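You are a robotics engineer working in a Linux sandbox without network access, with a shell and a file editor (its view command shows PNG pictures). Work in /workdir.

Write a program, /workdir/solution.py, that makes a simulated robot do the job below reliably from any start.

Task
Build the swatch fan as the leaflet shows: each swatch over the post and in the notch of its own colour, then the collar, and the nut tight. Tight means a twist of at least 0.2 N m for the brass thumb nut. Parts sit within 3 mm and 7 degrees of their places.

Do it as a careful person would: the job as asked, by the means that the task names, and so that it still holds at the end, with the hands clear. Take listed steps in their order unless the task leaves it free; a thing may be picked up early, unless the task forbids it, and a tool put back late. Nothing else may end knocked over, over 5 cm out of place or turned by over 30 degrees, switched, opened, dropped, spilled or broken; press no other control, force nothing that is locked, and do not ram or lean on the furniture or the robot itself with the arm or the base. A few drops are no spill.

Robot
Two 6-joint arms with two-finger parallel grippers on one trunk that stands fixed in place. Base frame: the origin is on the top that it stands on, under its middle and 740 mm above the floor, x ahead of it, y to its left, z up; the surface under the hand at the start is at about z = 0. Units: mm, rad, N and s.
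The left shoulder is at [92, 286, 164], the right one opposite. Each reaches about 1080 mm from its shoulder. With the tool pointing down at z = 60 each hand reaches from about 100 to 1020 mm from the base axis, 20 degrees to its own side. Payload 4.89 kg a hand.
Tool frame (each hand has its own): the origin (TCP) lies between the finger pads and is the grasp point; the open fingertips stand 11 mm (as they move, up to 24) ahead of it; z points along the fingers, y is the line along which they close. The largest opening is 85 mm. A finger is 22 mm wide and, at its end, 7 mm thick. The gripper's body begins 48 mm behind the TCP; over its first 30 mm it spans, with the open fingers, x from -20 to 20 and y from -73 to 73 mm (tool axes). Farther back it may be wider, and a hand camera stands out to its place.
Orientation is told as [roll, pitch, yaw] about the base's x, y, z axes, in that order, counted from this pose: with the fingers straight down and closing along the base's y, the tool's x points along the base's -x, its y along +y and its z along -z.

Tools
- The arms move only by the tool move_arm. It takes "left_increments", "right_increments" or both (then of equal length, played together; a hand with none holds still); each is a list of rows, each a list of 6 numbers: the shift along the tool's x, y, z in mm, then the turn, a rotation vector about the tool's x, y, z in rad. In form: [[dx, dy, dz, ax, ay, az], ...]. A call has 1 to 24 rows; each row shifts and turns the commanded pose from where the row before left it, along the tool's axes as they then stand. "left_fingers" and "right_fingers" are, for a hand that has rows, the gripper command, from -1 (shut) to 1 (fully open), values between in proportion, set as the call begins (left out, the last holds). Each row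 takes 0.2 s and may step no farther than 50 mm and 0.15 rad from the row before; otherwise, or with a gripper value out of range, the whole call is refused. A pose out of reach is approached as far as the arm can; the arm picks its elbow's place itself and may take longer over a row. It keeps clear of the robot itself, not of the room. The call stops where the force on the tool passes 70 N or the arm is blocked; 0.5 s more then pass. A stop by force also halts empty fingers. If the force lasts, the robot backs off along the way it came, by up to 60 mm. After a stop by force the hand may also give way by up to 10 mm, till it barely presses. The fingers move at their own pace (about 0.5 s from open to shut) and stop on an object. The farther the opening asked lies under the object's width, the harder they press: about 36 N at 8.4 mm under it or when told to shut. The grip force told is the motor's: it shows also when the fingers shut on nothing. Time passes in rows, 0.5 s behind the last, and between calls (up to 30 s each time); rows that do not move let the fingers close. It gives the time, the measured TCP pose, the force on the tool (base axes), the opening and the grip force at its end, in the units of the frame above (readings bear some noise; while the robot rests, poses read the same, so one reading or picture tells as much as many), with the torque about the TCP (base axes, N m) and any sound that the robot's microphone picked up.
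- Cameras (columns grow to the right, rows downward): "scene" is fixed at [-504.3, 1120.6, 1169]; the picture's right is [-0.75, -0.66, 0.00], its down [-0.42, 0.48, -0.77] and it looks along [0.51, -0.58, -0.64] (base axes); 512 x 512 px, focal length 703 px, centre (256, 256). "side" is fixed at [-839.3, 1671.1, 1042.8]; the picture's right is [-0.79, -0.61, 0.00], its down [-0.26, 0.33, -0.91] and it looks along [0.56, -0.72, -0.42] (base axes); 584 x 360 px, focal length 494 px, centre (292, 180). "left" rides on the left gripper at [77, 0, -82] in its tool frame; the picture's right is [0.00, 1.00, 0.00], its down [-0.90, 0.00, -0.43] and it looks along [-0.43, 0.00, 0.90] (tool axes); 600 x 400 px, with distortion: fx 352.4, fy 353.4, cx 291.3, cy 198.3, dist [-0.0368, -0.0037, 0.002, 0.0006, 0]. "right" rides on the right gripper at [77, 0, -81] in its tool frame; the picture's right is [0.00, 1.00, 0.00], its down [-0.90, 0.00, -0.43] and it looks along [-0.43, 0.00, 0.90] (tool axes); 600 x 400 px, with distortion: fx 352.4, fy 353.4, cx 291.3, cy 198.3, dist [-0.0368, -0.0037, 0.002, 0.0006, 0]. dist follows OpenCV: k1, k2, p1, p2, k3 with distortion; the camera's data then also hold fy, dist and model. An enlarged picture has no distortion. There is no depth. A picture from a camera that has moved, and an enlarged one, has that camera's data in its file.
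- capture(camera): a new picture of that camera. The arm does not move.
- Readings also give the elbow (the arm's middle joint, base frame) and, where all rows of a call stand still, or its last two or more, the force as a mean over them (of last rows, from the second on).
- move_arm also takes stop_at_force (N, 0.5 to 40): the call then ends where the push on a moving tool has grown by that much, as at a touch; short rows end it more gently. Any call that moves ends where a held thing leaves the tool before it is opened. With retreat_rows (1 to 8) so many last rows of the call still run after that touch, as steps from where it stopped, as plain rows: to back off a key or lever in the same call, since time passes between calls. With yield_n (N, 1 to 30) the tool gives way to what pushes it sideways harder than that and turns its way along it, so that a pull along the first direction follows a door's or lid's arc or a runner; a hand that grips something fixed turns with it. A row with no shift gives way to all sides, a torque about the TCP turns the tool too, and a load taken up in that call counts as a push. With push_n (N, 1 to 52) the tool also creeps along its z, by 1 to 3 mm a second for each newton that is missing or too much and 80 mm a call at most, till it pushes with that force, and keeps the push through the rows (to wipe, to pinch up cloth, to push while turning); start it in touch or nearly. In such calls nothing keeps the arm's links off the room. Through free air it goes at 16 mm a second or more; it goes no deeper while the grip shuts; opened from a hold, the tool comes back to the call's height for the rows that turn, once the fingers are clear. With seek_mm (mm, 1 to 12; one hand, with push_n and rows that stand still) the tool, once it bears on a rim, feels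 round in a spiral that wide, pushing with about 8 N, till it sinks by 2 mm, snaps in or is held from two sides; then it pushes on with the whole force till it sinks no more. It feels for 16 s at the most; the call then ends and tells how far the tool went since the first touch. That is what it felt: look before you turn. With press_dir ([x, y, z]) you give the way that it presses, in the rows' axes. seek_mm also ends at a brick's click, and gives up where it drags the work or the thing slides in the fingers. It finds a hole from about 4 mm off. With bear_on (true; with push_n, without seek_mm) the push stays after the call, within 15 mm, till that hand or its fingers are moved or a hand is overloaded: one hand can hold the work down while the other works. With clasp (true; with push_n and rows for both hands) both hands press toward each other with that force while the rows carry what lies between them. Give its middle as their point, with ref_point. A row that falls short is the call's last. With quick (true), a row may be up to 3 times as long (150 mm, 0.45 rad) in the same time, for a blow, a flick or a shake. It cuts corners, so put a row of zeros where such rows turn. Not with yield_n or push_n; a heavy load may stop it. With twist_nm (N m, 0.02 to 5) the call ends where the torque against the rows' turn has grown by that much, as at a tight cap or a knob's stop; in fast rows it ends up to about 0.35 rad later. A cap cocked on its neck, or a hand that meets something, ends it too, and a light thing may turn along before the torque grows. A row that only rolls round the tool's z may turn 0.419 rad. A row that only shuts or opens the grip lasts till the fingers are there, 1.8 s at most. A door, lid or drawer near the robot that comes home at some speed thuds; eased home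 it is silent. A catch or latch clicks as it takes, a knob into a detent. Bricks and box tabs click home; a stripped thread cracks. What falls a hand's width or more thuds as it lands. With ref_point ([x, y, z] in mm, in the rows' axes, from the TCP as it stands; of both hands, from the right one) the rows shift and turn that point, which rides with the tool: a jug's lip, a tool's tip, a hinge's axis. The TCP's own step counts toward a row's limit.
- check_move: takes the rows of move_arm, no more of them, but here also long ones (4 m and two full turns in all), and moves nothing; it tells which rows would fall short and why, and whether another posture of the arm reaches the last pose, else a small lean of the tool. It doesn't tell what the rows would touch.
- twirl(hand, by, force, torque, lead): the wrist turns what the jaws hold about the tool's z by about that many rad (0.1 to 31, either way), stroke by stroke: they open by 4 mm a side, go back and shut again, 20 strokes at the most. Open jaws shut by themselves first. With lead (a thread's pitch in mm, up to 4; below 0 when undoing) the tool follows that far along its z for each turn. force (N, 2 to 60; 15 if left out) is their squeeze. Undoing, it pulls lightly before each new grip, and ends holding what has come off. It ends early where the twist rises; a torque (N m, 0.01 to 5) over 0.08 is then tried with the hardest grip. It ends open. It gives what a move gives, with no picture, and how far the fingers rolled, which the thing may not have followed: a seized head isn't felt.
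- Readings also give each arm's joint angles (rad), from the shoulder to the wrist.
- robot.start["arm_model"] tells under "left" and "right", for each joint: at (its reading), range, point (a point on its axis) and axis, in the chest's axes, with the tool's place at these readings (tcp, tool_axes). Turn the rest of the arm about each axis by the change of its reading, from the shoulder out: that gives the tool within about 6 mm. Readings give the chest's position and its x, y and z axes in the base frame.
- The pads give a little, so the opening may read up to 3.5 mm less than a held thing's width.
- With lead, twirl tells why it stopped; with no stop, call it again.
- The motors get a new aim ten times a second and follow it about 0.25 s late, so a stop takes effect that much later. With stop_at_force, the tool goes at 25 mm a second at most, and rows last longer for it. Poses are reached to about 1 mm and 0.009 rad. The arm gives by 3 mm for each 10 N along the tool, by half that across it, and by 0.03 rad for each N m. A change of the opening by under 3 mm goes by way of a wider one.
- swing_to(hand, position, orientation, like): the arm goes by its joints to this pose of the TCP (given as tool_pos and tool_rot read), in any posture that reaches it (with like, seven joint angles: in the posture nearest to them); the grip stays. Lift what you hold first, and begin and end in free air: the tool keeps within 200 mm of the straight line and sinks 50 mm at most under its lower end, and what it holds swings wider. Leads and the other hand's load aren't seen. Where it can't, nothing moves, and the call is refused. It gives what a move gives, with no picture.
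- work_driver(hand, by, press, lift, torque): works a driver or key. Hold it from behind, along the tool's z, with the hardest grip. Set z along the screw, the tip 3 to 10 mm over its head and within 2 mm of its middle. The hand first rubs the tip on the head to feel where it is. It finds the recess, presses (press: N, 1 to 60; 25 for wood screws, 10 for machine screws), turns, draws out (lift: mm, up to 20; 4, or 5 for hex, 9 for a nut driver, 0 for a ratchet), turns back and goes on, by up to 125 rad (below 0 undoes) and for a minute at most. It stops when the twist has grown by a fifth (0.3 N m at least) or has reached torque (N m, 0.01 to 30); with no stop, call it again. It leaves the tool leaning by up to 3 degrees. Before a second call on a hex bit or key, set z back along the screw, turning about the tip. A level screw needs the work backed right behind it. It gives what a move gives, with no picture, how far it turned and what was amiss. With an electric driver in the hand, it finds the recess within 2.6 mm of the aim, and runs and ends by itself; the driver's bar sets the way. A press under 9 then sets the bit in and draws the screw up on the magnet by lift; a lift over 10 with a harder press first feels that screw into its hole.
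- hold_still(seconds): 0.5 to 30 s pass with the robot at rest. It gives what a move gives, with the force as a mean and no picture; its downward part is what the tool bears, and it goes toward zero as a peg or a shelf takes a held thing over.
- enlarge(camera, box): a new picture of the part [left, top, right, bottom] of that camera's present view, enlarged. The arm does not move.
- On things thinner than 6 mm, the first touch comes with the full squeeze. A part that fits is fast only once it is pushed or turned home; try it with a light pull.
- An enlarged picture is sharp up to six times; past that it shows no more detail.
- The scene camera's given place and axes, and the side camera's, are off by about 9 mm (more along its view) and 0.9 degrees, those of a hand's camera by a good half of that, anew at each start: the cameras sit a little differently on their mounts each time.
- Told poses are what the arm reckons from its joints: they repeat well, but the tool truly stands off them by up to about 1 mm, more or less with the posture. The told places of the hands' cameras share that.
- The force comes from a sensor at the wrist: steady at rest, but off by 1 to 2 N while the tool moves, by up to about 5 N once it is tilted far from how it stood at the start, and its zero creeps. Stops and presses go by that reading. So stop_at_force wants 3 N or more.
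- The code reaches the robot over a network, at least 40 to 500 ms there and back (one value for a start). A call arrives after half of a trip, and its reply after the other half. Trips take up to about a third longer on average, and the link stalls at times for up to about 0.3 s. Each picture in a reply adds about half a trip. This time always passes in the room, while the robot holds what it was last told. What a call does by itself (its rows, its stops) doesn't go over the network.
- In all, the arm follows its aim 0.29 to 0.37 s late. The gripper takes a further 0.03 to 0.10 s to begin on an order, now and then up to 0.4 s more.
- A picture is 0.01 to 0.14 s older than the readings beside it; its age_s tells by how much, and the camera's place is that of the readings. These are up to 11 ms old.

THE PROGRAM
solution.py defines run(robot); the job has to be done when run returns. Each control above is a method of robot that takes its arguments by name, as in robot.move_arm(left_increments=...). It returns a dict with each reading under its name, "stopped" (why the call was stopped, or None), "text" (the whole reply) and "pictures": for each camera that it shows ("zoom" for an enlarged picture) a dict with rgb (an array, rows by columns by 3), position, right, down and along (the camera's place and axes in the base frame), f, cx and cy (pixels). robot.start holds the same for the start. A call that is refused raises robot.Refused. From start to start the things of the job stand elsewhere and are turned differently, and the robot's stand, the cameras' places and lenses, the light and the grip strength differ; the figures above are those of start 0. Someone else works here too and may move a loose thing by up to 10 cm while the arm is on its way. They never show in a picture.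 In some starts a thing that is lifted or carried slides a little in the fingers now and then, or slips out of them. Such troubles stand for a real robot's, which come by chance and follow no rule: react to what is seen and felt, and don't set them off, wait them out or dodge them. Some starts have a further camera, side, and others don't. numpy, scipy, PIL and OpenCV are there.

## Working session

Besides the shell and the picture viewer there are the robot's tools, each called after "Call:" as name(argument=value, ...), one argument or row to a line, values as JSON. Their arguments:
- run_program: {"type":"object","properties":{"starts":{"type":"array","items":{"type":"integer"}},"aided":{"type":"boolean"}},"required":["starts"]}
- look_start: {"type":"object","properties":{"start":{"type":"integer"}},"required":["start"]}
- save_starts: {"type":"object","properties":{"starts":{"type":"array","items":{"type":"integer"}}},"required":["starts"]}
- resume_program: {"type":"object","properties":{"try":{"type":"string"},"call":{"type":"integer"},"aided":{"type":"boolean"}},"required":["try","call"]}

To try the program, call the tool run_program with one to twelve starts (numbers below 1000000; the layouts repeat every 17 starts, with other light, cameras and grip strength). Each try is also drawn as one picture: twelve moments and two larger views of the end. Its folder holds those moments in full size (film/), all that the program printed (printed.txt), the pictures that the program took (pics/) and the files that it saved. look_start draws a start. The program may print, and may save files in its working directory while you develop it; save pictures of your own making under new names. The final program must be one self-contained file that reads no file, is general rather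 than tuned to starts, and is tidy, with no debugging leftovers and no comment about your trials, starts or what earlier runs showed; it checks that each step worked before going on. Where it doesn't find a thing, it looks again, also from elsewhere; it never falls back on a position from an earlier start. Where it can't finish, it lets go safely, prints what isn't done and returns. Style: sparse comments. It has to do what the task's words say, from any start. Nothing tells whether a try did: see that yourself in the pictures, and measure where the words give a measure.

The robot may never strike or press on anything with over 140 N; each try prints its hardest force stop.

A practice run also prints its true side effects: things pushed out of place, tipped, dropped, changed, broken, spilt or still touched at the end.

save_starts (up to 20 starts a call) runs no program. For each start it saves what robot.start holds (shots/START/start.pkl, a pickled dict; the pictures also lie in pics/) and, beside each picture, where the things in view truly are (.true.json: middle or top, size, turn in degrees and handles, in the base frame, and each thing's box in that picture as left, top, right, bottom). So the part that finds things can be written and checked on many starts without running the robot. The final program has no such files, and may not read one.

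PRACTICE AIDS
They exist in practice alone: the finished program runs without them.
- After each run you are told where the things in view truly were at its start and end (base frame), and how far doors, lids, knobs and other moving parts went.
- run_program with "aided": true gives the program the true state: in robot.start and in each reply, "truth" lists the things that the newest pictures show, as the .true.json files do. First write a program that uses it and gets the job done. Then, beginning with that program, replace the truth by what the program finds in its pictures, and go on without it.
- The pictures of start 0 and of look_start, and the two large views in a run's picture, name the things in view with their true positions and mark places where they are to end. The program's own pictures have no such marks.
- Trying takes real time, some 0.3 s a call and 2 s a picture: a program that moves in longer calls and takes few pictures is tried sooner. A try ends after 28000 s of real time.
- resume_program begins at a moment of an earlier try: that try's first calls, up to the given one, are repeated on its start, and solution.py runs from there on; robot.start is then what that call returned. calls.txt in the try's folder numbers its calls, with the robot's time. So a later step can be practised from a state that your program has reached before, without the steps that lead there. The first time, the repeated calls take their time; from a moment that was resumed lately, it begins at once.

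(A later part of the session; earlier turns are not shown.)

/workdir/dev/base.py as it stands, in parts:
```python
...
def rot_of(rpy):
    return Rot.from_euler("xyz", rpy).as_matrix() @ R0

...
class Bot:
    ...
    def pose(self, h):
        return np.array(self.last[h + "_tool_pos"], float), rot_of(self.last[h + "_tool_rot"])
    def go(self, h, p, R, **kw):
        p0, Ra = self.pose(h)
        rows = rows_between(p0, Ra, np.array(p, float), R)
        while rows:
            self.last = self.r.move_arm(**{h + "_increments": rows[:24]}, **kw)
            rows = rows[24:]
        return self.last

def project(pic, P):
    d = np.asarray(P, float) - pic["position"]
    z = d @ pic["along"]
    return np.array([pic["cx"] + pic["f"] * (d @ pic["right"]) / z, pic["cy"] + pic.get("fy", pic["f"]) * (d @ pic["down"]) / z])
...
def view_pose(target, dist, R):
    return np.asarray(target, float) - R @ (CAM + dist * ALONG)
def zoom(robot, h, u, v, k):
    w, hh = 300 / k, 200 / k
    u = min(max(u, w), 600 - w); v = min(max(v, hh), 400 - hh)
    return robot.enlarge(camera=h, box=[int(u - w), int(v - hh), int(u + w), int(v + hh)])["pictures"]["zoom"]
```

View /workdir/pics/a.png

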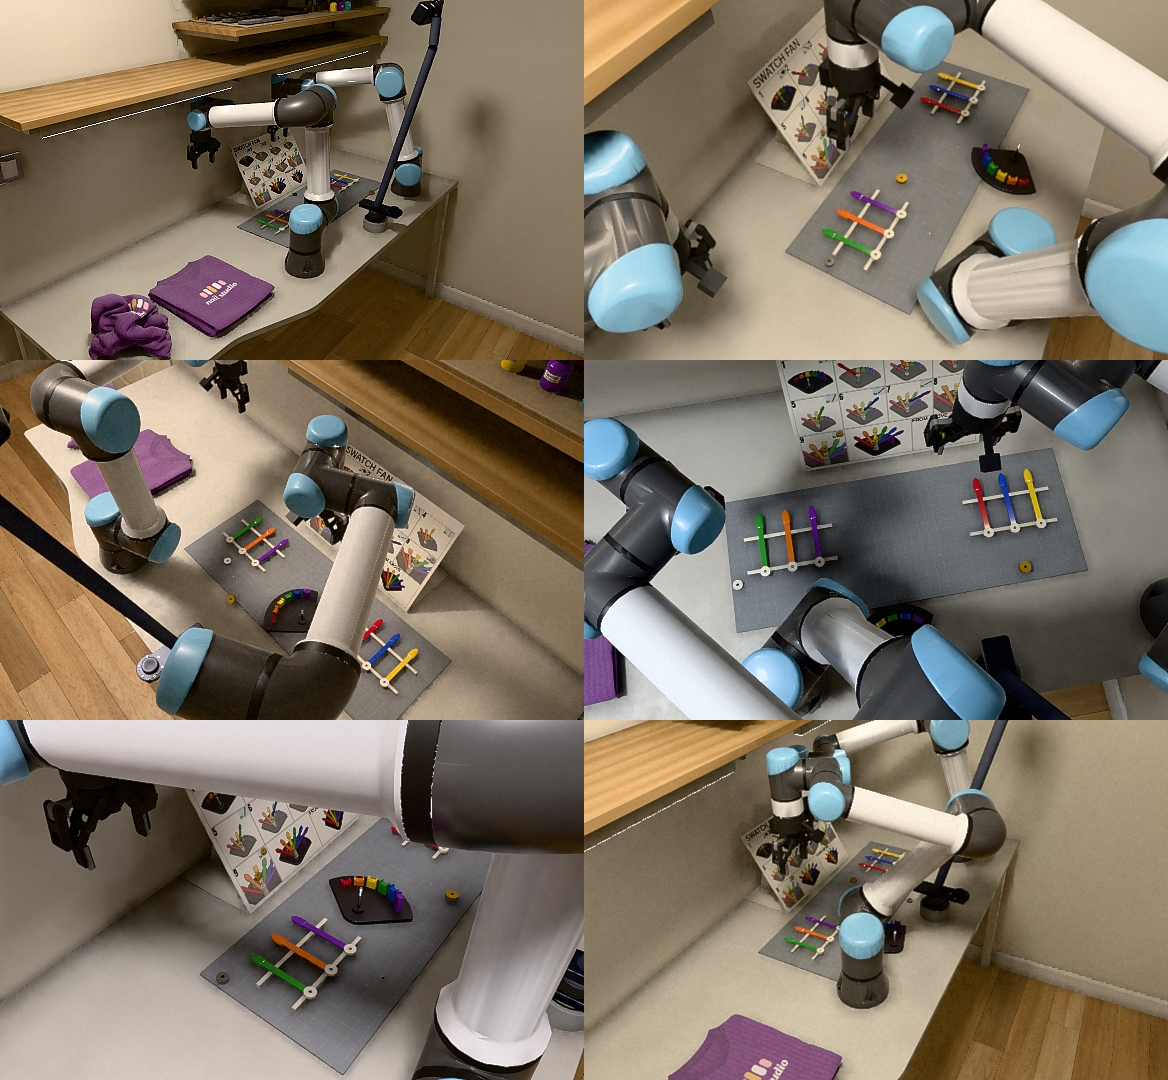

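```bash
cd /workdir; python3 - <<'EOF'
import json,numpy as np
from scipy.optimize import least_squares
def ray(s,c,u,v):
    j=json.load(open(f'shots/{s}/pics/000_{c}.json'))
    return np.array(j['position']), np.array(j['along'])+np.array(j['right'])*(u-j['cx'])/j['f']+np.array(j['down'])*(v-j['cy'])/j['f']
L={0:593,4:643,14:543}
for name,obs in (('led',[(4,'scene',151,48),(4,'scene',501,23),(0,'scene',0,157),(0,'scene',122,104),(0,'side',43,136),(0,'side',231,88),(14,'side',0,129),(14,'side',151,53)]),
   ('front lower edge',[(4,'scene',60,24),(4,'scene',450,3),(0,'scene',0,141),(0,'scene',200,52),(0,'side',25,130),(0,'side',200,85),(14,'side',0,113),(14,'side',150,43)])):
    def res(x):
        r=[]
        for s,c,u,v in obs:
            p,d=ray(s,c,u,v); n=np.array([d[2],-d[0]]); n/=np.linalg.norm(n)
            r.append(n@(np.array([x[0]+L[s],x[1]])-p[[0,2]]))
        return r
    s=least_squares(res,[0,600]); print(name,s.x.round(),s.fun.round())
EOF
cat > solution.py <<'EOF'
import sys, time, os, pickle
exec(open("/workdir/dev/base.py").read())
def run(robot):
    b = Bot(robot); h="right"
    np.set_printoptions(precision=3, suppress=True)
    out=[]
    def shot(tag,u=291,v=198,k=1.0):
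        z=zoom(robot,h,u,v,k); z=dict(z); z["tag"]=tag; z["tool"]=b.pose(h); out.append(z)
    b.go(h,[350,-200,220],rot_of([0,0,0]))
    for tag,mid,views,k in (("swatch",[355,-217,18],[(0,0,200),(1.57,0,190),(1.57,-0.8,200),(-1.57,-0.8,200),(0,-0.7,200)],2.0),("nut",[170,-273,10],[(0,0,170),(1.57,0,170),(-1.57,0,170),(1.57,-0.7,200)],6),("collar",[449,-26,10],[(0,0,170),(1.57,-0.7,200),(-1.57,0,170)],6)):
        for yaw,pitch,dist in views:
            R=Rot.from_euler("z",yaw).as_matrix()@rot_of([0,pitch,0])
            p=view_pose(mid,dist,R)
            q=b.pose(h); b.go(h,[q[0][0],q[0][1],170],q[1])
            b.go(h,[p[0],p[1],170],R); r=b.go(h,p,R); print(yaw,pitch,p,b.pose(h)[0],r["stopped"])
            b.last=robot.hold_still(seconds=0.5)
            pic=robot.capture(camera=h)["pictures"][h]
            shot(tag,*project(pic,mid),k)
            if tag=="swatch":
                shot("hub",*project(pic,[294,-218,18]),6)
                shot("tip",*project(pic,[410,-216,18]),6)
    b.go(h,[350,-200,220],rot_of([0,0,0]))
    for f in (1,0,-0.48,-0.72,-1):
        b.last=robot.move_arm(right_increments=[[0]*6]*3,right_fingers=f); print(f,b.last["right_width"],b.last["right_gripper_force"])
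        shot("fingers",291,300,2)
    pickle.dump(out,open("views.pkl","wb"))
EOF
```

```text
led [-239.  635.] [  6.   4.  -5.  -9.  -2. -12.  11.   6.]
front lower edge [-273.  679.] [ 9.  3. -4. -4. -8. -8. 10.  2.]
```

Call:
run_program(
  starts=[0],
)

```text
start 0: the program ran to its end; ended at 116 s after 94 calls; force stops 0; side effects: none; picture: runs/005_start0/film.png
truly, at the start (base frame, mm): swatch stand middle [255.0, 12.0, 40.0], turned -18.0 degrees; red swatch middle [355.0, -217.0, 18.0], turned -89.0 degrees; orange swatch middle [343.0, 223.0, 18.0], turned -89.0 degrees; yellow swatch middle [358.0, -337.0, 18.0], turned -89.0 degrees; green swatch middle [342.0, 283.0, 18.0], turned -89.0 degrees; blue swatch middle [356.0, -277.0, 18.0], turned -89.0 degrees; purple swatch middle [345.0, 163.0, 18.0], turned -89.0 degrees; steel collar middle [449.0, -26.0, 10.0], turned -79.0 degrees; brass thumb nut middle [170.0, -273.0, 10.0], turned 118.0 degrees; swatch fan leaflet middle [593.0, -16.0, 133.0], turned -90.0 degrees; grey work board middle [319.0, -27.0, 8.0], turned -89.0 degrees
truly, at the end (base frame, mm): swatch stand middle [255.0, 12.0, 40.0], turned -18.0 degrees; red swatch middle [355.0, -217.0, 18.0], turned -89.0 degrees; orange swatch middle [343.0, 223.0, 18.0], turned -89.0 degrees; yellow swatch middle [358.0, -337.0, 18.0], turned -89.0 degrees; green swatch middle [342.0, 283.0, 18.0], turned -89.0 degrees; blue swatch middle [356.0, -277.0, 18.0], turned -89.0 degrees; purple swatch middle [345.0, 163.0, 18.0], turned -89.0 degrees; steel collar middle [379.0, 22.0, 10.0], turned -74.0 degrees; brass thumb nut middle [170.0, -273.0, 10.0], turned 118.0 degrees; grey work board middle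 [319.0, -27.0, 8.0], turned -89.0 degrees; swatch fan leaflet middle [593.0, -16.0, 133.0], turned -90.0 degrees
0 0 [ 346.  -217.   116.6] [ 345.9 -217.5  116.6] None
1.57 0 [ 354.996 -221.7    107.57 ] [ 354.7 -222.3  107.2] None
1.57 -0.8 [ 354.939 -294.002   80.239] [ 354.2 -294.3   79.8] None
-1.57 -0.8 [ 354.939 -139.998   80.239] [ 354.4 -255.1  170.4] None
0 -0.7 [ 284.597 -217.      87.615] [ 354.5 -255.   169.3] None
0 0 [ 173.9  -273.     81.51] [ 333.3 -257.5  170.7] None
1.57 0 [ 170.003 -269.1     81.51 ] [ 333.4 -257.6  169.7] None
-1.57 0 [ 170.003 -276.9     81.51 ] [ 333.4 -257.6  169.7] None
1.57 -0.7 [ 169.944 -343.403   79.615] [ 333.6 -257.3  170.9] None
0 0 [452.9  -26.    81.51] [452.8 -26.3  82.2] None
1.57 -0.7 [448.944 -96.403  79.615] [448.4 -97.1  80.1] None
-1.57 0 [449.003 -29.9    81.51 ] [449.1 -30.   81.4] None
1 85.1 0.0
0 42.9 0.0
-0.48 22.0 0.1
-0.72 12.1 0.0
-1 0.0 28.8
```

```bash
cd /workdir; python3 - <<'EOF'
import pickle, numpy as np
from PIL import Image
V=pickle.load(open('runs/005_start0/views.pkl','rb'))
def g(t,i): return [v['rgb'] for v in V if v['tag']==t][i]
ims=[g('swatch',1),g('swatch',2),g('hub',1),g('hub',2),g('tip',1),g('tip',2),g('fingers',0),g('fingers',2)]
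W=Image.new('RGB',(1200,396*4))
for k,i in enumerate(ims):
    i=(255*(i/255.)**0.7).astype(np.uint8)
    W.paste(Image.fromarray(i),((k%2)*600,(k//2)*396))
W.save(f'pics/a.png')
EOF
```

```text
(no output)
```

View /workdir/pics/a.png

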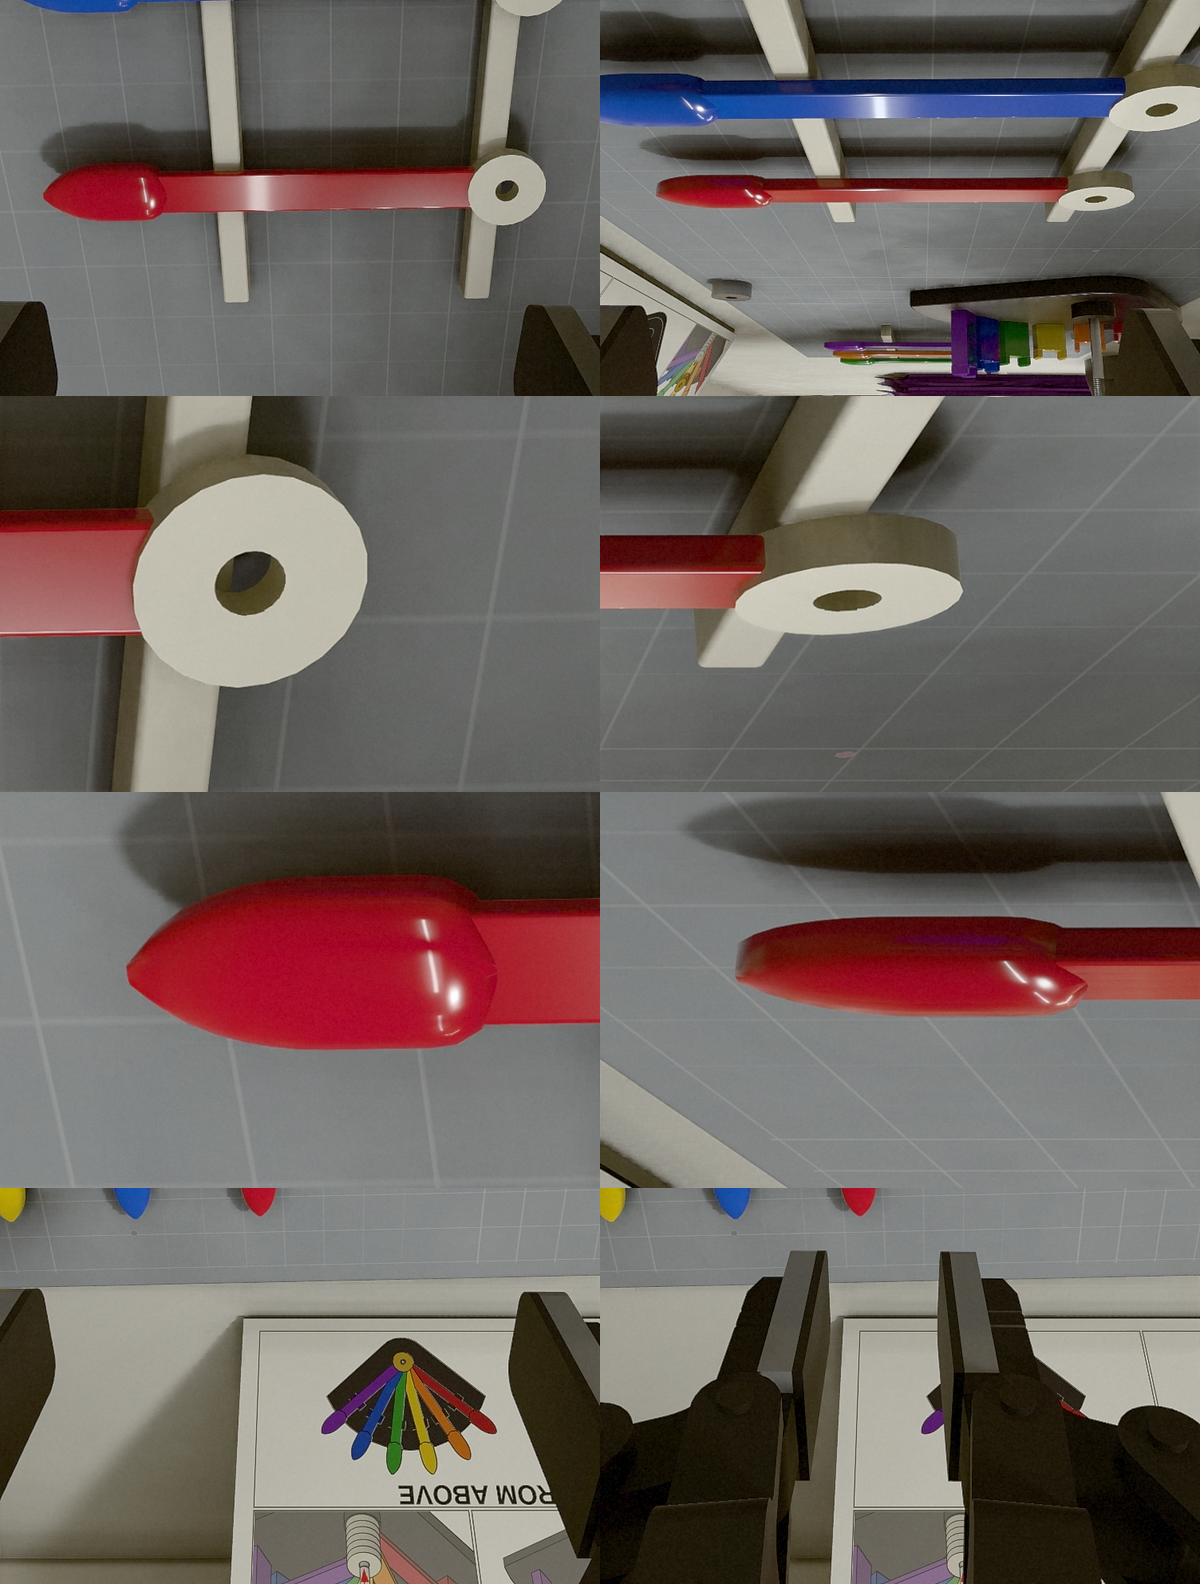

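```bash
cd /workdir
cat > dev/core.py <<'EOF'
import math

import cv2
import numpy as np
from scipy.optimize import least_squares
from scipy.spatial.transform import Rotation

UP = np.array([0.0, 0.0, 1.0])


def unit(v):
    return v / np.linalg.norm(v, axis=-1, keepdims=True)


def wrap(a):
    return (a + math.pi) % (2 * math.pi) - math.pi


def turn(vector):
    return cv2.Rodrigues(np.asarray(vector, float))[0]


def about_z(angle):
    return turn([0, 0, angle])


def frame(rot=np.eye(3), pos=(0, 0, 0)):
    T = np.eye(4)
    T[:3, :3], T[:3, 3] = rot, pos
    return T


def nudge(x):
    return frame(turn(x[3:6]), x[:3])


def carry(T, points):
    return np.asarray(points, float) @ T[:3, :3].T + T[:3, 3]


def ring(radius, z, n=24, phase=0.0):
    a = phase + np.arange(n) * 2 * math.pi / n
    return np.c_[radius * np.cos(a), radius * np.sin(a), np.full(n, float(z))]


def flat(corners, z):
    return np.c_[np.asarray(corners, float), np.full(len(corners), float(z))]


def rect(x0, x1, y0, y1, z):
    return flat([(x0, y0), (x1, y0), (x1, y1), (x0, y1)], z)


class Model:
    """Convex solids and their edges, as sample points with the two faces that meet there."""

    def __init__(self, step=1.2):
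        self.step = step
        self.edges = np.zeros((0, 14))
        self.solids = []

    def edge(self, a, b, n1, n2, weight):
        n = max(1, int(np.linalg.norm(b - a) / self.step))
        points = a + (b - a) * ((np.arange(n) + 0.5) / n)[:, None]
        rest = np.r_[unit(b - a), n1, n2, float(n1 @ n2 < 0.8), weight]
        return np.c_[points, np.tile(rest, (n, 1))]

    def solid(self, low, high, name=None, weights=(1, 1, 1)):
        """A prism or frustum between two anticlockwise rings; weights for its low, side and high edges."""
        n = len(low)
        sides = unit(np.cross(np.roll(low, -1, 0) - low, high - low))
        top = unit(np.cross(high - high.mean(0), np.roll(high, -1, 0) - high.mean(0)).sum(0))
        rows = [self.edges]
        for i in range(n):
            j = (i + 1) % n
            for a, b, other, w in ((low[i], low[j], -top, weights[0]), (low[i], high[i], sides[i - 1], weights[1]),
                                   (high[i], high[j], top, weights[2])):
                if w:
                    rows.append(self.edge(a, b, sides[i], other, w))
        self.edges = np.vstack(rows)
        normals = np.vstack([sides, top, -top])
        offsets = np.sum(normals * np.vstack([low, high[0], low[0]]), 1)
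        self.solids.append((normals, offsets, np.vstack([low, high]), name))
        return self

    def circle(self, radius, z, weight=1.0, facing=1.0):
        points = ring(radius, z, 32)
        rest = np.r_[facing * UP, facing * UP, 1.0, weight]
        self.edges = np.vstack([self.edges, np.c_[points, unit(np.cross(UP, points)), np.tile(rest, (32, 1))]])
        return self

    def add(self, other, T, weight=1.0):
        e = other.edges.copy()
        e[:, :3] = carry(T, e[:, :3])
        e[:, 3:12] = (e[:, 3:12].reshape(-1, 3) @ T[:3, :3].T).reshape(-1, 9)
        e[:, 13] *= weight
        self.edges = np.vstack([self.edges, e[e[:, 13] > 0]])
        for normals, offsets, corners, name in other.solids:
            normals = normals @ T[:3, :3].T
            self.solids.append((normals, offsets + normals @ T[:3, 3], carry(T, corners), name))
        return self

    def hides(self, points, eye):
        ray = eye - points
        start = points + 0.25 * unit(ray)
        hidden = np.zeros(len(points), bool)
        for normals, offsets, _, _ in self.solids:
            slope = ray @ normals.T
            slope[np.abs(slope) < 1e-9] = 1e-9
            t = (offsets - 0.02 - start @ normals.T) / slope
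            enter = np.where(slope < 0, t, 0).max(1).clip(0)
            hidden |= enter < np.where(slope > 0, t, 1).min(1)
        return hidden

    def visible(self, eye):
        e = self.edges
        ray = eye - e[:, :3]
        a, b = np.sum(ray * e[:, 6:9], 1) > 0, np.sum(ray * e[:, 9:12], 1) > 0
        e = e[(a != b) | (a & b & (e[:, 12] > 0))]
        return e[~self.hides(e[:, :3], eye)]


class View:
    """A picture with its camera; mount is the correction of the told camera frame."""

    def __init__(self, pic, mount=np.eye(4), cover=None):
        self.rgb = np.ascontiguousarray(pic["rgb"])
        self.f = np.array([pic["f"], pic.get("fy", pic["f"])], float)
        self.c = np.array([pic["cx"], pic["cy"]], float)
        if pic.get("dist") is not None:
            K = np.array([[self.f[0], 0, self.c[0]], [0, self.f[1], self.c[1]], [0, 0, 1]])
            self.rgb = cv2.undistort(self.rgb, K, np.asarray(pic["dist"], float))
        u, _, v = np.linalg.svd(np.array([pic["right"], pic["down"], pic["along"]], float).T)
        self.told = frame(u @ v, pic["position"])
        self.T = self.told @ mount
        self.cover = cover
        self.size = np.array(self.rgb.shape[1::-1])
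        self.smooth = cv2.GaussianBlur(np.sqrt(self.rgb.astype(np.float32) / 255 + 0.01), (0, 0), 0.9)

    @property
    def eye(self):
        return self.T[:3, 3]

    def pixels(self, points, T=None):
        T = self.T if T is None else T
        d = (np.asarray(points, float) - T[:3, 3]) @ T[:3, :3]
        return self.c + self.f * d[..., :2] / np.maximum(d[..., 2:], 1.0) - 0.5

    def ray(self, pixel):
        d = (np.asarray(pixel, float) + 0.5 - self.c) / self.f
        return np.concatenate([d, np.ones(d.shape[:-1] + (1,))], -1) @ self.T[:3, :3].T

    def on_level(self, pixel, z):
        d = self.ray(pixel)
        return self.eye + d * (z - self.eye[2]) / d[..., 2:]

    def scale(self, point):
        return self.f[0] / np.linalg.norm(self.eye - point)

    def shows(self, points, margin=3):
        points = np.atleast_2d(points)
        px = self.pixels(points)
        seen = np.all((px >= margin) & (px < self.size - margin), 1)
        if self.cover is not None:
            seen &= ~self.cover.hides(points, self.eye)
        return seen

    def sample(self, px, image=None):
        image = self.smooth if image is None else image
        px = px.astype(np.float32)
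        return cv2.remap(image, px[..., 0], px[..., 1], cv2.INTER_LINEAR, borderMode=cv2.BORDER_REPLICATE)


def match_edges(view, model, T, reach):
    """For each visible edge sample, the nearest strong picture edge within reach (mm)."""
    e = model.visible(carry(np.linalg.inv(T), view.eye))
    e = e[view.shows(carry(T, e[:, :3]))] if len(e) else e
    if len(e) < 3:
        return None
    points = carry(T, e[:, :3])
    px = view.pixels(points)
    along = unit(view.pixels(points + 0.2 * e[:, 3:6] @ T[:3, :3].T) - px + 1e-9)
    across = along[:, ::-1] * [1, -1]
    scale = view.scale(points.mean(0))
    span = int(max(2.5, reach * scale)) + 2
    steps = np.arange(-span, span + 1.0)
    line = px[:, None] + steps[None, :, None] * across[:, None]
    wide = max(1.0, 0.2 * scale)
    profile = sum(view.sample(line + k * wide * along[:, None]) for k in (-1, -0.5, 0, 0.5, 1)) / 5
    grad = np.linalg.norm(profile[:, 2:] - profile[:, :-2], axis=2) / 2
    mid = grad[:, 1:-1]
    floor = 2.0 * np.percentile(grad, 25) + 0.001
    peak = (mid >= grad[:, :-2]) & (mid >= grad[:, 2:]) & (mid > 1.5 * floor)
    score = peak * np.sqrt(mid) * np.exp(-0.9 * (steps[2:-2] / (span - 1.5)) ** 2)
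    k, i = score.argmax(1), np.arange(len(e))
    a, b, c = grad[i, k], grad[i, k + 1], grad[i, k + 2]
    shift = steps[k + 2] + (0.5 * (a - c) / np.minimum(a - 2 * b + c, -1e-9)).clip(-0.5, 0.5)
    strength = (score[i, k] > 0) * np.clip((b - floor) / (3 * floor + 0.006), 0, 1)
    return dict(view=view, points=e[:, :3], across=across, found=px + shift[:, None] * across, scale=scale,
                weight=e[:, 13] * strength, wanted=e[:, 13])


def edge_errors(m, T, camera=None):
    return np.sum((m["view"].pixels(carry(T, m["points"]), camera) - m["found"]) * m["across"], 1) / m["scale"]


def solve(errors, weights, spread, offset, soft):
    """Robust Gauss-Newton; spread and offset give a prior on each unknown."""
    x = np.zeros(len(spread))
    r0 = errors(x)
    h = np.minimum(spread, 1.0) * 1e-3
    J = np.array([(errors(np.eye(len(x))[i] * h[i]) - r0) / h[i] for i in range(len(x))]).T
    for _ in range(6):
        w = weights / (1 + ((r0 + J @ x) / soft) ** 2) ** 2 / (2 * soft) ** 2
        H = J.T @ (J * w[:, None]) + np.diag(spread ** -2.0)
        x = -np.linalg.solve(H, J.T @ (w * r0) + offset * spread ** -2.0)
    return x


def fit(views, model, T, spread, reaches=(3, 2, 1.2, 0.7, 0.4, 0.3)):
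    """The pose of a model from its edges, and the share of them that the pictures bear out."""
    spread, total = np.asarray(spread, float), np.zeros(6)
    for reach in reaches:
        matches = [m for m in (match_edges(v, model, T, reach) for v in views) if m]
        if not matches:
            return T, 0.0
        weights = np.concatenate([m["weight"] for m in matches])

        def errors(x):
            return np.concatenate([edge_errors(m, T @ nudge(x)) for m in matches])

        soft = max(0.5 * reach, 0.8 / min(m["scale"] for m in matches))
        x = solve(errors, weights, spread, total, soft)
        good = np.abs(errors(x)) < max(0.2, 0.7 / min(m["scale"] for m in matches))
        T, total = T @ nudge(x), total + x
    wanted = np.concatenate([m["wanted"] for m in matches])
    return T, float(np.sum(np.minimum(2 * weights, wanted) * good) / wanted.sum())
EOF
cat > dev/draw.py <<'EOF'
import numpy as np, cv2
from PIL import Image
def overlay(view, items, gamma=0.7, color=(0,255,0)):
    im=(255*(view.rgb/255.)**gamma).astype(np.uint8).copy()
    for model,T in items:
        e=model.visible((np.linalg.inv(T)@np.r_[view.eye,1])[:3])
        P=e[:,:3]@T[:3,:3].T+T[:3,3]
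        if not len(P): continue
        P=P[view.shows(P)]
        for u,v in view.pixels(P): cv2.circle(im,(int(round(u*16)),int(round(v*16))),12,color,-1,cv2.LINE_AA,4)
    return im
def sheet(ims,out,cols=2):
    w=max(i.shape[1] for i in ims); h=max(i.shape[0] for i in ims)
    W=Image.new('RGB',(w*cols,h*((len(ims)+cols-1)//cols)))
    for k,i in enumerate(ims): W.paste(Image.fromarray(i),((k%cols)*w,(k//cols)*h))
    W.save(out)
EOF
cat > dev/fitstand.py <<'EOF'
import sys,pickle; sys.path.insert(0,'dev')
from core import *; from draw import *
np.set_printoptions(precision=3,suppress=True,linewidth=160)
V=pickle.load(open('runs/004_start5/views.pkl','rb'))
P=dict(plate=10,boss=16,bossr=12,thr=51,top=68,postr=2.8,thrr=3.0,topr=2,cham=1.0,r0=70,r1=80,w=9.5,gap=6.5,floor0=16,pitch=6,wall=6,ang=19.5,R=101,ca=65.5,ar=25,ax=0.0)
names=list(P)
def build(p):
    m=Model(); m.step=1.2
    ca=np.radians(p['ca'])
    arc=[(p['R']*np.cos(a),p['R']*np.sin(a)) for a in np.linspace(-ca,ca,19)]
    C=np.array(arc[-1])-[p['ax'],0]; t=np.arctan2(C[1],C[0])+np.arccos(p['ar']/np.linalg.norm(C))
    back=[(p['ax']+p['ar']*np.cos(a),p['ar']*np.sin(a)) for a in np.linspace(t,2*np.pi-t,7)]
    m.solid(flat(arc+back,0),flat(arc+back,p['plate']),weights=(0.3,0.3,0.3))
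    m.solid(ring(p['bossr'],p['plate']),ring(p['bossr'],p['boss']))
    m.solid(ring(p['postr'],p['boss']),ring(p['postr'],p['thr']),weights=(1,1,0))
    m.solid(ring(p['thrr'],p['thr']),ring(p['thrr'],p['top']-p['cham']),weights=(1,1,0))
    m.solid(ring(p['thrr'],p['top']-p['cham']),ring(p['topr'],p['top']),weights=(0,0,1))
    for k in range(6):
        T=frame(about_z(np.radians((2.5-k)*p['ang']))); z=p['floor0']+k*p['pitch']
        m.solid(carry(T,rect(p['r0'],p['r1'],-p['w'],p['w'],p['plate'])),carry(T,rect(p['r0'],p['r1'],-p['w'],p['w'],z)))
        for a,b in ((-p['w'],-p['gap']),(p['gap'],p['w'])):
            m.solid(carry(T,rect(p['r0'],p['r1'],a,b,z)),carry(T,rect(p['r0'],p['r1'],a,b,z+p['wall'])),weights=(1,1,0.5))
    return m
if __name__=='__main__':
    mount=nudge(np.load('dev/mount5r.npy'))
    views=[View(v,mount) for v in V]
    T=frame(about_z(np.radians(83.5)),[323.5,14.8,6])
    m=build(P)
    T,q=fit(views,m,T,[3,3,3,.01,.01,.03],reaches=(2,1,.6)); print(T,q)
    sheet([overlay(views[i],[(m,T)]) for i in (3,12,10,14,8,17)],'pics/a.png')
EOF
python3 dev/fitstand.py
```

```text
[[  0.111  -0.994  -0.003 323.601]
 [  0.994   0.111  -0.006  14.999]
 [  0.006  -0.002   1.      6.86 ]
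 [  0.      0.      0.      1.   ]] 0.31724218486028305
```

View /workdir/pics/a.png

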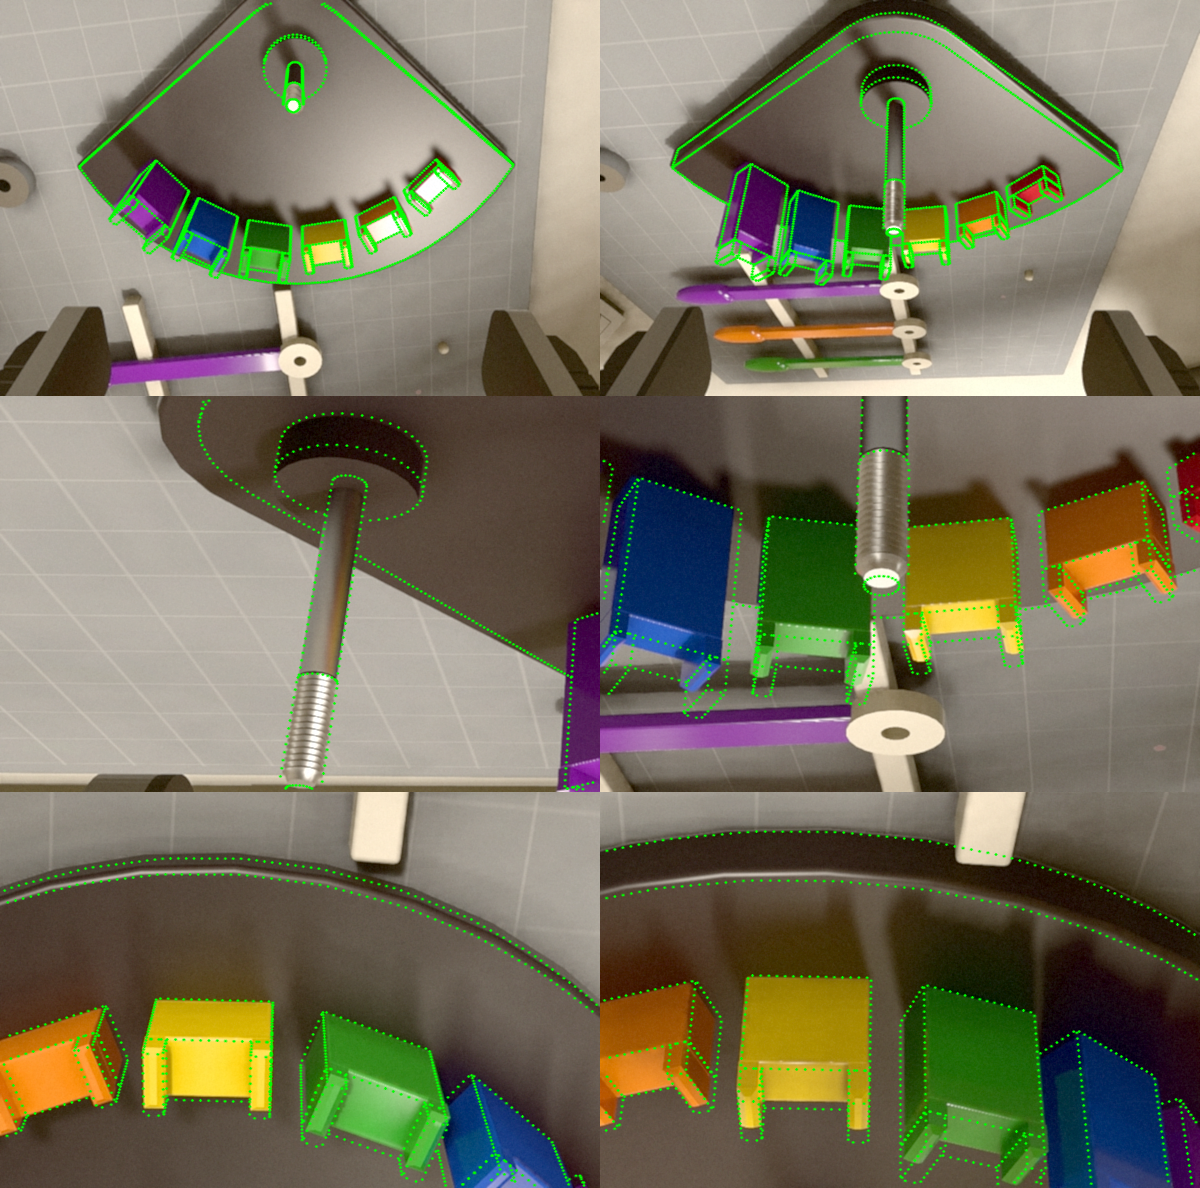

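```bash
cd /workdir; cat > dev/paramfit.py <<'EOF'
import sys,pickle; sys.path.insert(0,'dev')
from core import *; from draw import *
import core
np.set_printoptions(precision=3,suppress=True,linewidth=160)
counts=[];pos=[0];rec=[True]
def edge(self,a,b,n1,n2,weight):
    if rec[0]: counts.append(max(1,int(np.linalg.norm(b-a)/self.step)))
    n=counts[pos[0]]; pos[0]+=1
    points=a+(b-a)*((np.arange(n)+0.5)/n)[:,None]
    return np.c_[points,np.tile(np.r_[unit(b-a),n1,n2,float(n1@n2<0.8),weight],(n,1))]
Model.edge=edge
def paramfit(V,build,P,T,mount,reaches,free=None,fs=0.0,fspread=0.01,mspread=1):
    from scipy.spatial import cKDTree
    names=free or list(P); P=dict(P)
    groups={}; gid=[groups.setdefault(tuple(np.round(v['position'],0)//3),len(groups)) for v in V]; offs=np.zeros((len(groups),3))
    def B(p): pos[0]=0; m=build(p); rec[0]=False; return m
    def mk():
        vs=[View(v,mount) for v in V]
        for v,g in zip(vs,gid): v.T[:3,3]+=offs[g]; v.f=v.f*(1+fs)
        return vs
    for reach in reaches:
        m=B(P); tree=cKDTree(m.edges[:,:3]); D=[]
        for n in names:
            q=dict(P); q[n]+=0.01; D.append((B(q).edges[:,:3]-m.edges[:,:3])/0.01)
        D=np.array(D).reshape(len(names),-1,3); vs=mk()
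        ms=[(match_edges(v,m,T,reach),g) for v,g in zip(vs,gid)]; ms=[a for a in ms if a[0]]
        idx=[tree.query(a['points'])[1] for a,g in ms]; k=len(names)
        def errors(x):
            r=[]
            for (a,g),i in zip(ms,idx):
                b=dict(a); b['points']=a['points']+np.tensordot(x[13:13+k],D[:,i],1); v=a['view']
                C=v.T@nudge(x[6:12]); C[:3,3]+=x[13+k+3*g:16+k+3*g]; f=v.f; v.f=f*(1+x[12])
                r.append(edge_errors(b,T@nudge(x[:6]),C)); v.f=f
            return np.concatenate(r)
        w=np.concatenate([a['weight'] for a,g in ms])
        spread=np.r_[[3,3,3,.02,.02,.05],np.array([3,3,3,.01,.01,.01])*mspread,fspread,[2]*k,[0.03]*offs.size]
        x=solve(errors,w,spread,np.r_[np.zeros(13+k),offs.ravel()],0.5*reach)
        T=T@nudge(x[:6]); mount=mount@nudge(x[6:12]); fs+=x[12]; offs+=x[13+k:].reshape(-1,3)
        for n,d in zip(names,x[13:13+k]): P[n]+=d
        e=errors(x); print(reach,'med',np.median(np.abs(e[w>0.3])).round(3))
    print({n:round(float(v),2) for n,v in P.items()}); print('T',T[:3,3],cv2.Rodrigues(T[:3,:3])[0].ravel(),T[:3,2]); print('mount',mount[:3,3],np.degrees(cv2.Rodrigues(mount[:3,:3])[0].ravel()),'fs',fs); print(offs.round(2).tolist())
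    return P,T,mount,mk(),B(P)
EOF
cat > dev/fit2.py <<'EOF'
import sys; sys.path.insert(0,'dev')
from paramfit import *
from fitstand import P,build,V
P.update(boss=18,pitch=5,floor0=18,ang=20,ax=-3,ar=25,top=67.5,w=9.3)
T=frame(about_z(np.radians(83.5)),[323.5,14.8,6.5])
P,T,mount,vs,m=paramfit(V,build,P,T,nudge(np.load('dev/mount5r.npy')),(2,1.5,1,1,.6,.6,.4,.4,.3,.3))
sheet([overlay(vs[i],[(m,T)]) for i in (4,12,10,14,8,17)],'pics/a.png')
EOF
python3 dev/fit2.py
```

```text
2 med 0.357
1.5 med 0.195
1 med 0.173
1 med 0.149
0.6 med 0.15
0.6 med 0.148
0.4 med 0.149
0.4 med 0.142
0.3 med 0.14
0.3 med 0.136
{'plate': 9.43, 'boss': 17.24, 'bossr': 11.97, 'thr': 50.41, 'top': 67.08, 'postr': 2.84, 'thrr': 3.02, 'topr': 2.04, 'cham': 1.0, 'r0': 71.84, 'r1': 81.82, 'w': 9.68, 'gap': 6.75, 'floor0': 16.7, 'pitch': 4.89, 'wall': 4.75, 'ang': 19.99, 'R': 104.18, 'ca': 65.59, 'ar': 30.06, 'ax': -1.18}
T [323.911  13.447   7.736] [-0.002 -0.002  1.466] [-0.002  0.     1.   ]
mount [-0.294 -2.919 -4.765] [-0.281  0.335 -0.866] fs -0.005007075366327494
[[0.03, 0.01, 0.01], [0.01, -0.06, -0.03], [-0.04, 0.0, -0.01], [-0.01, 0.03, -0.01], [-0.04, 0.03, 0.03], [0.01, 0.0, -0.0], [0.03, -0.01, 0.0]]
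```

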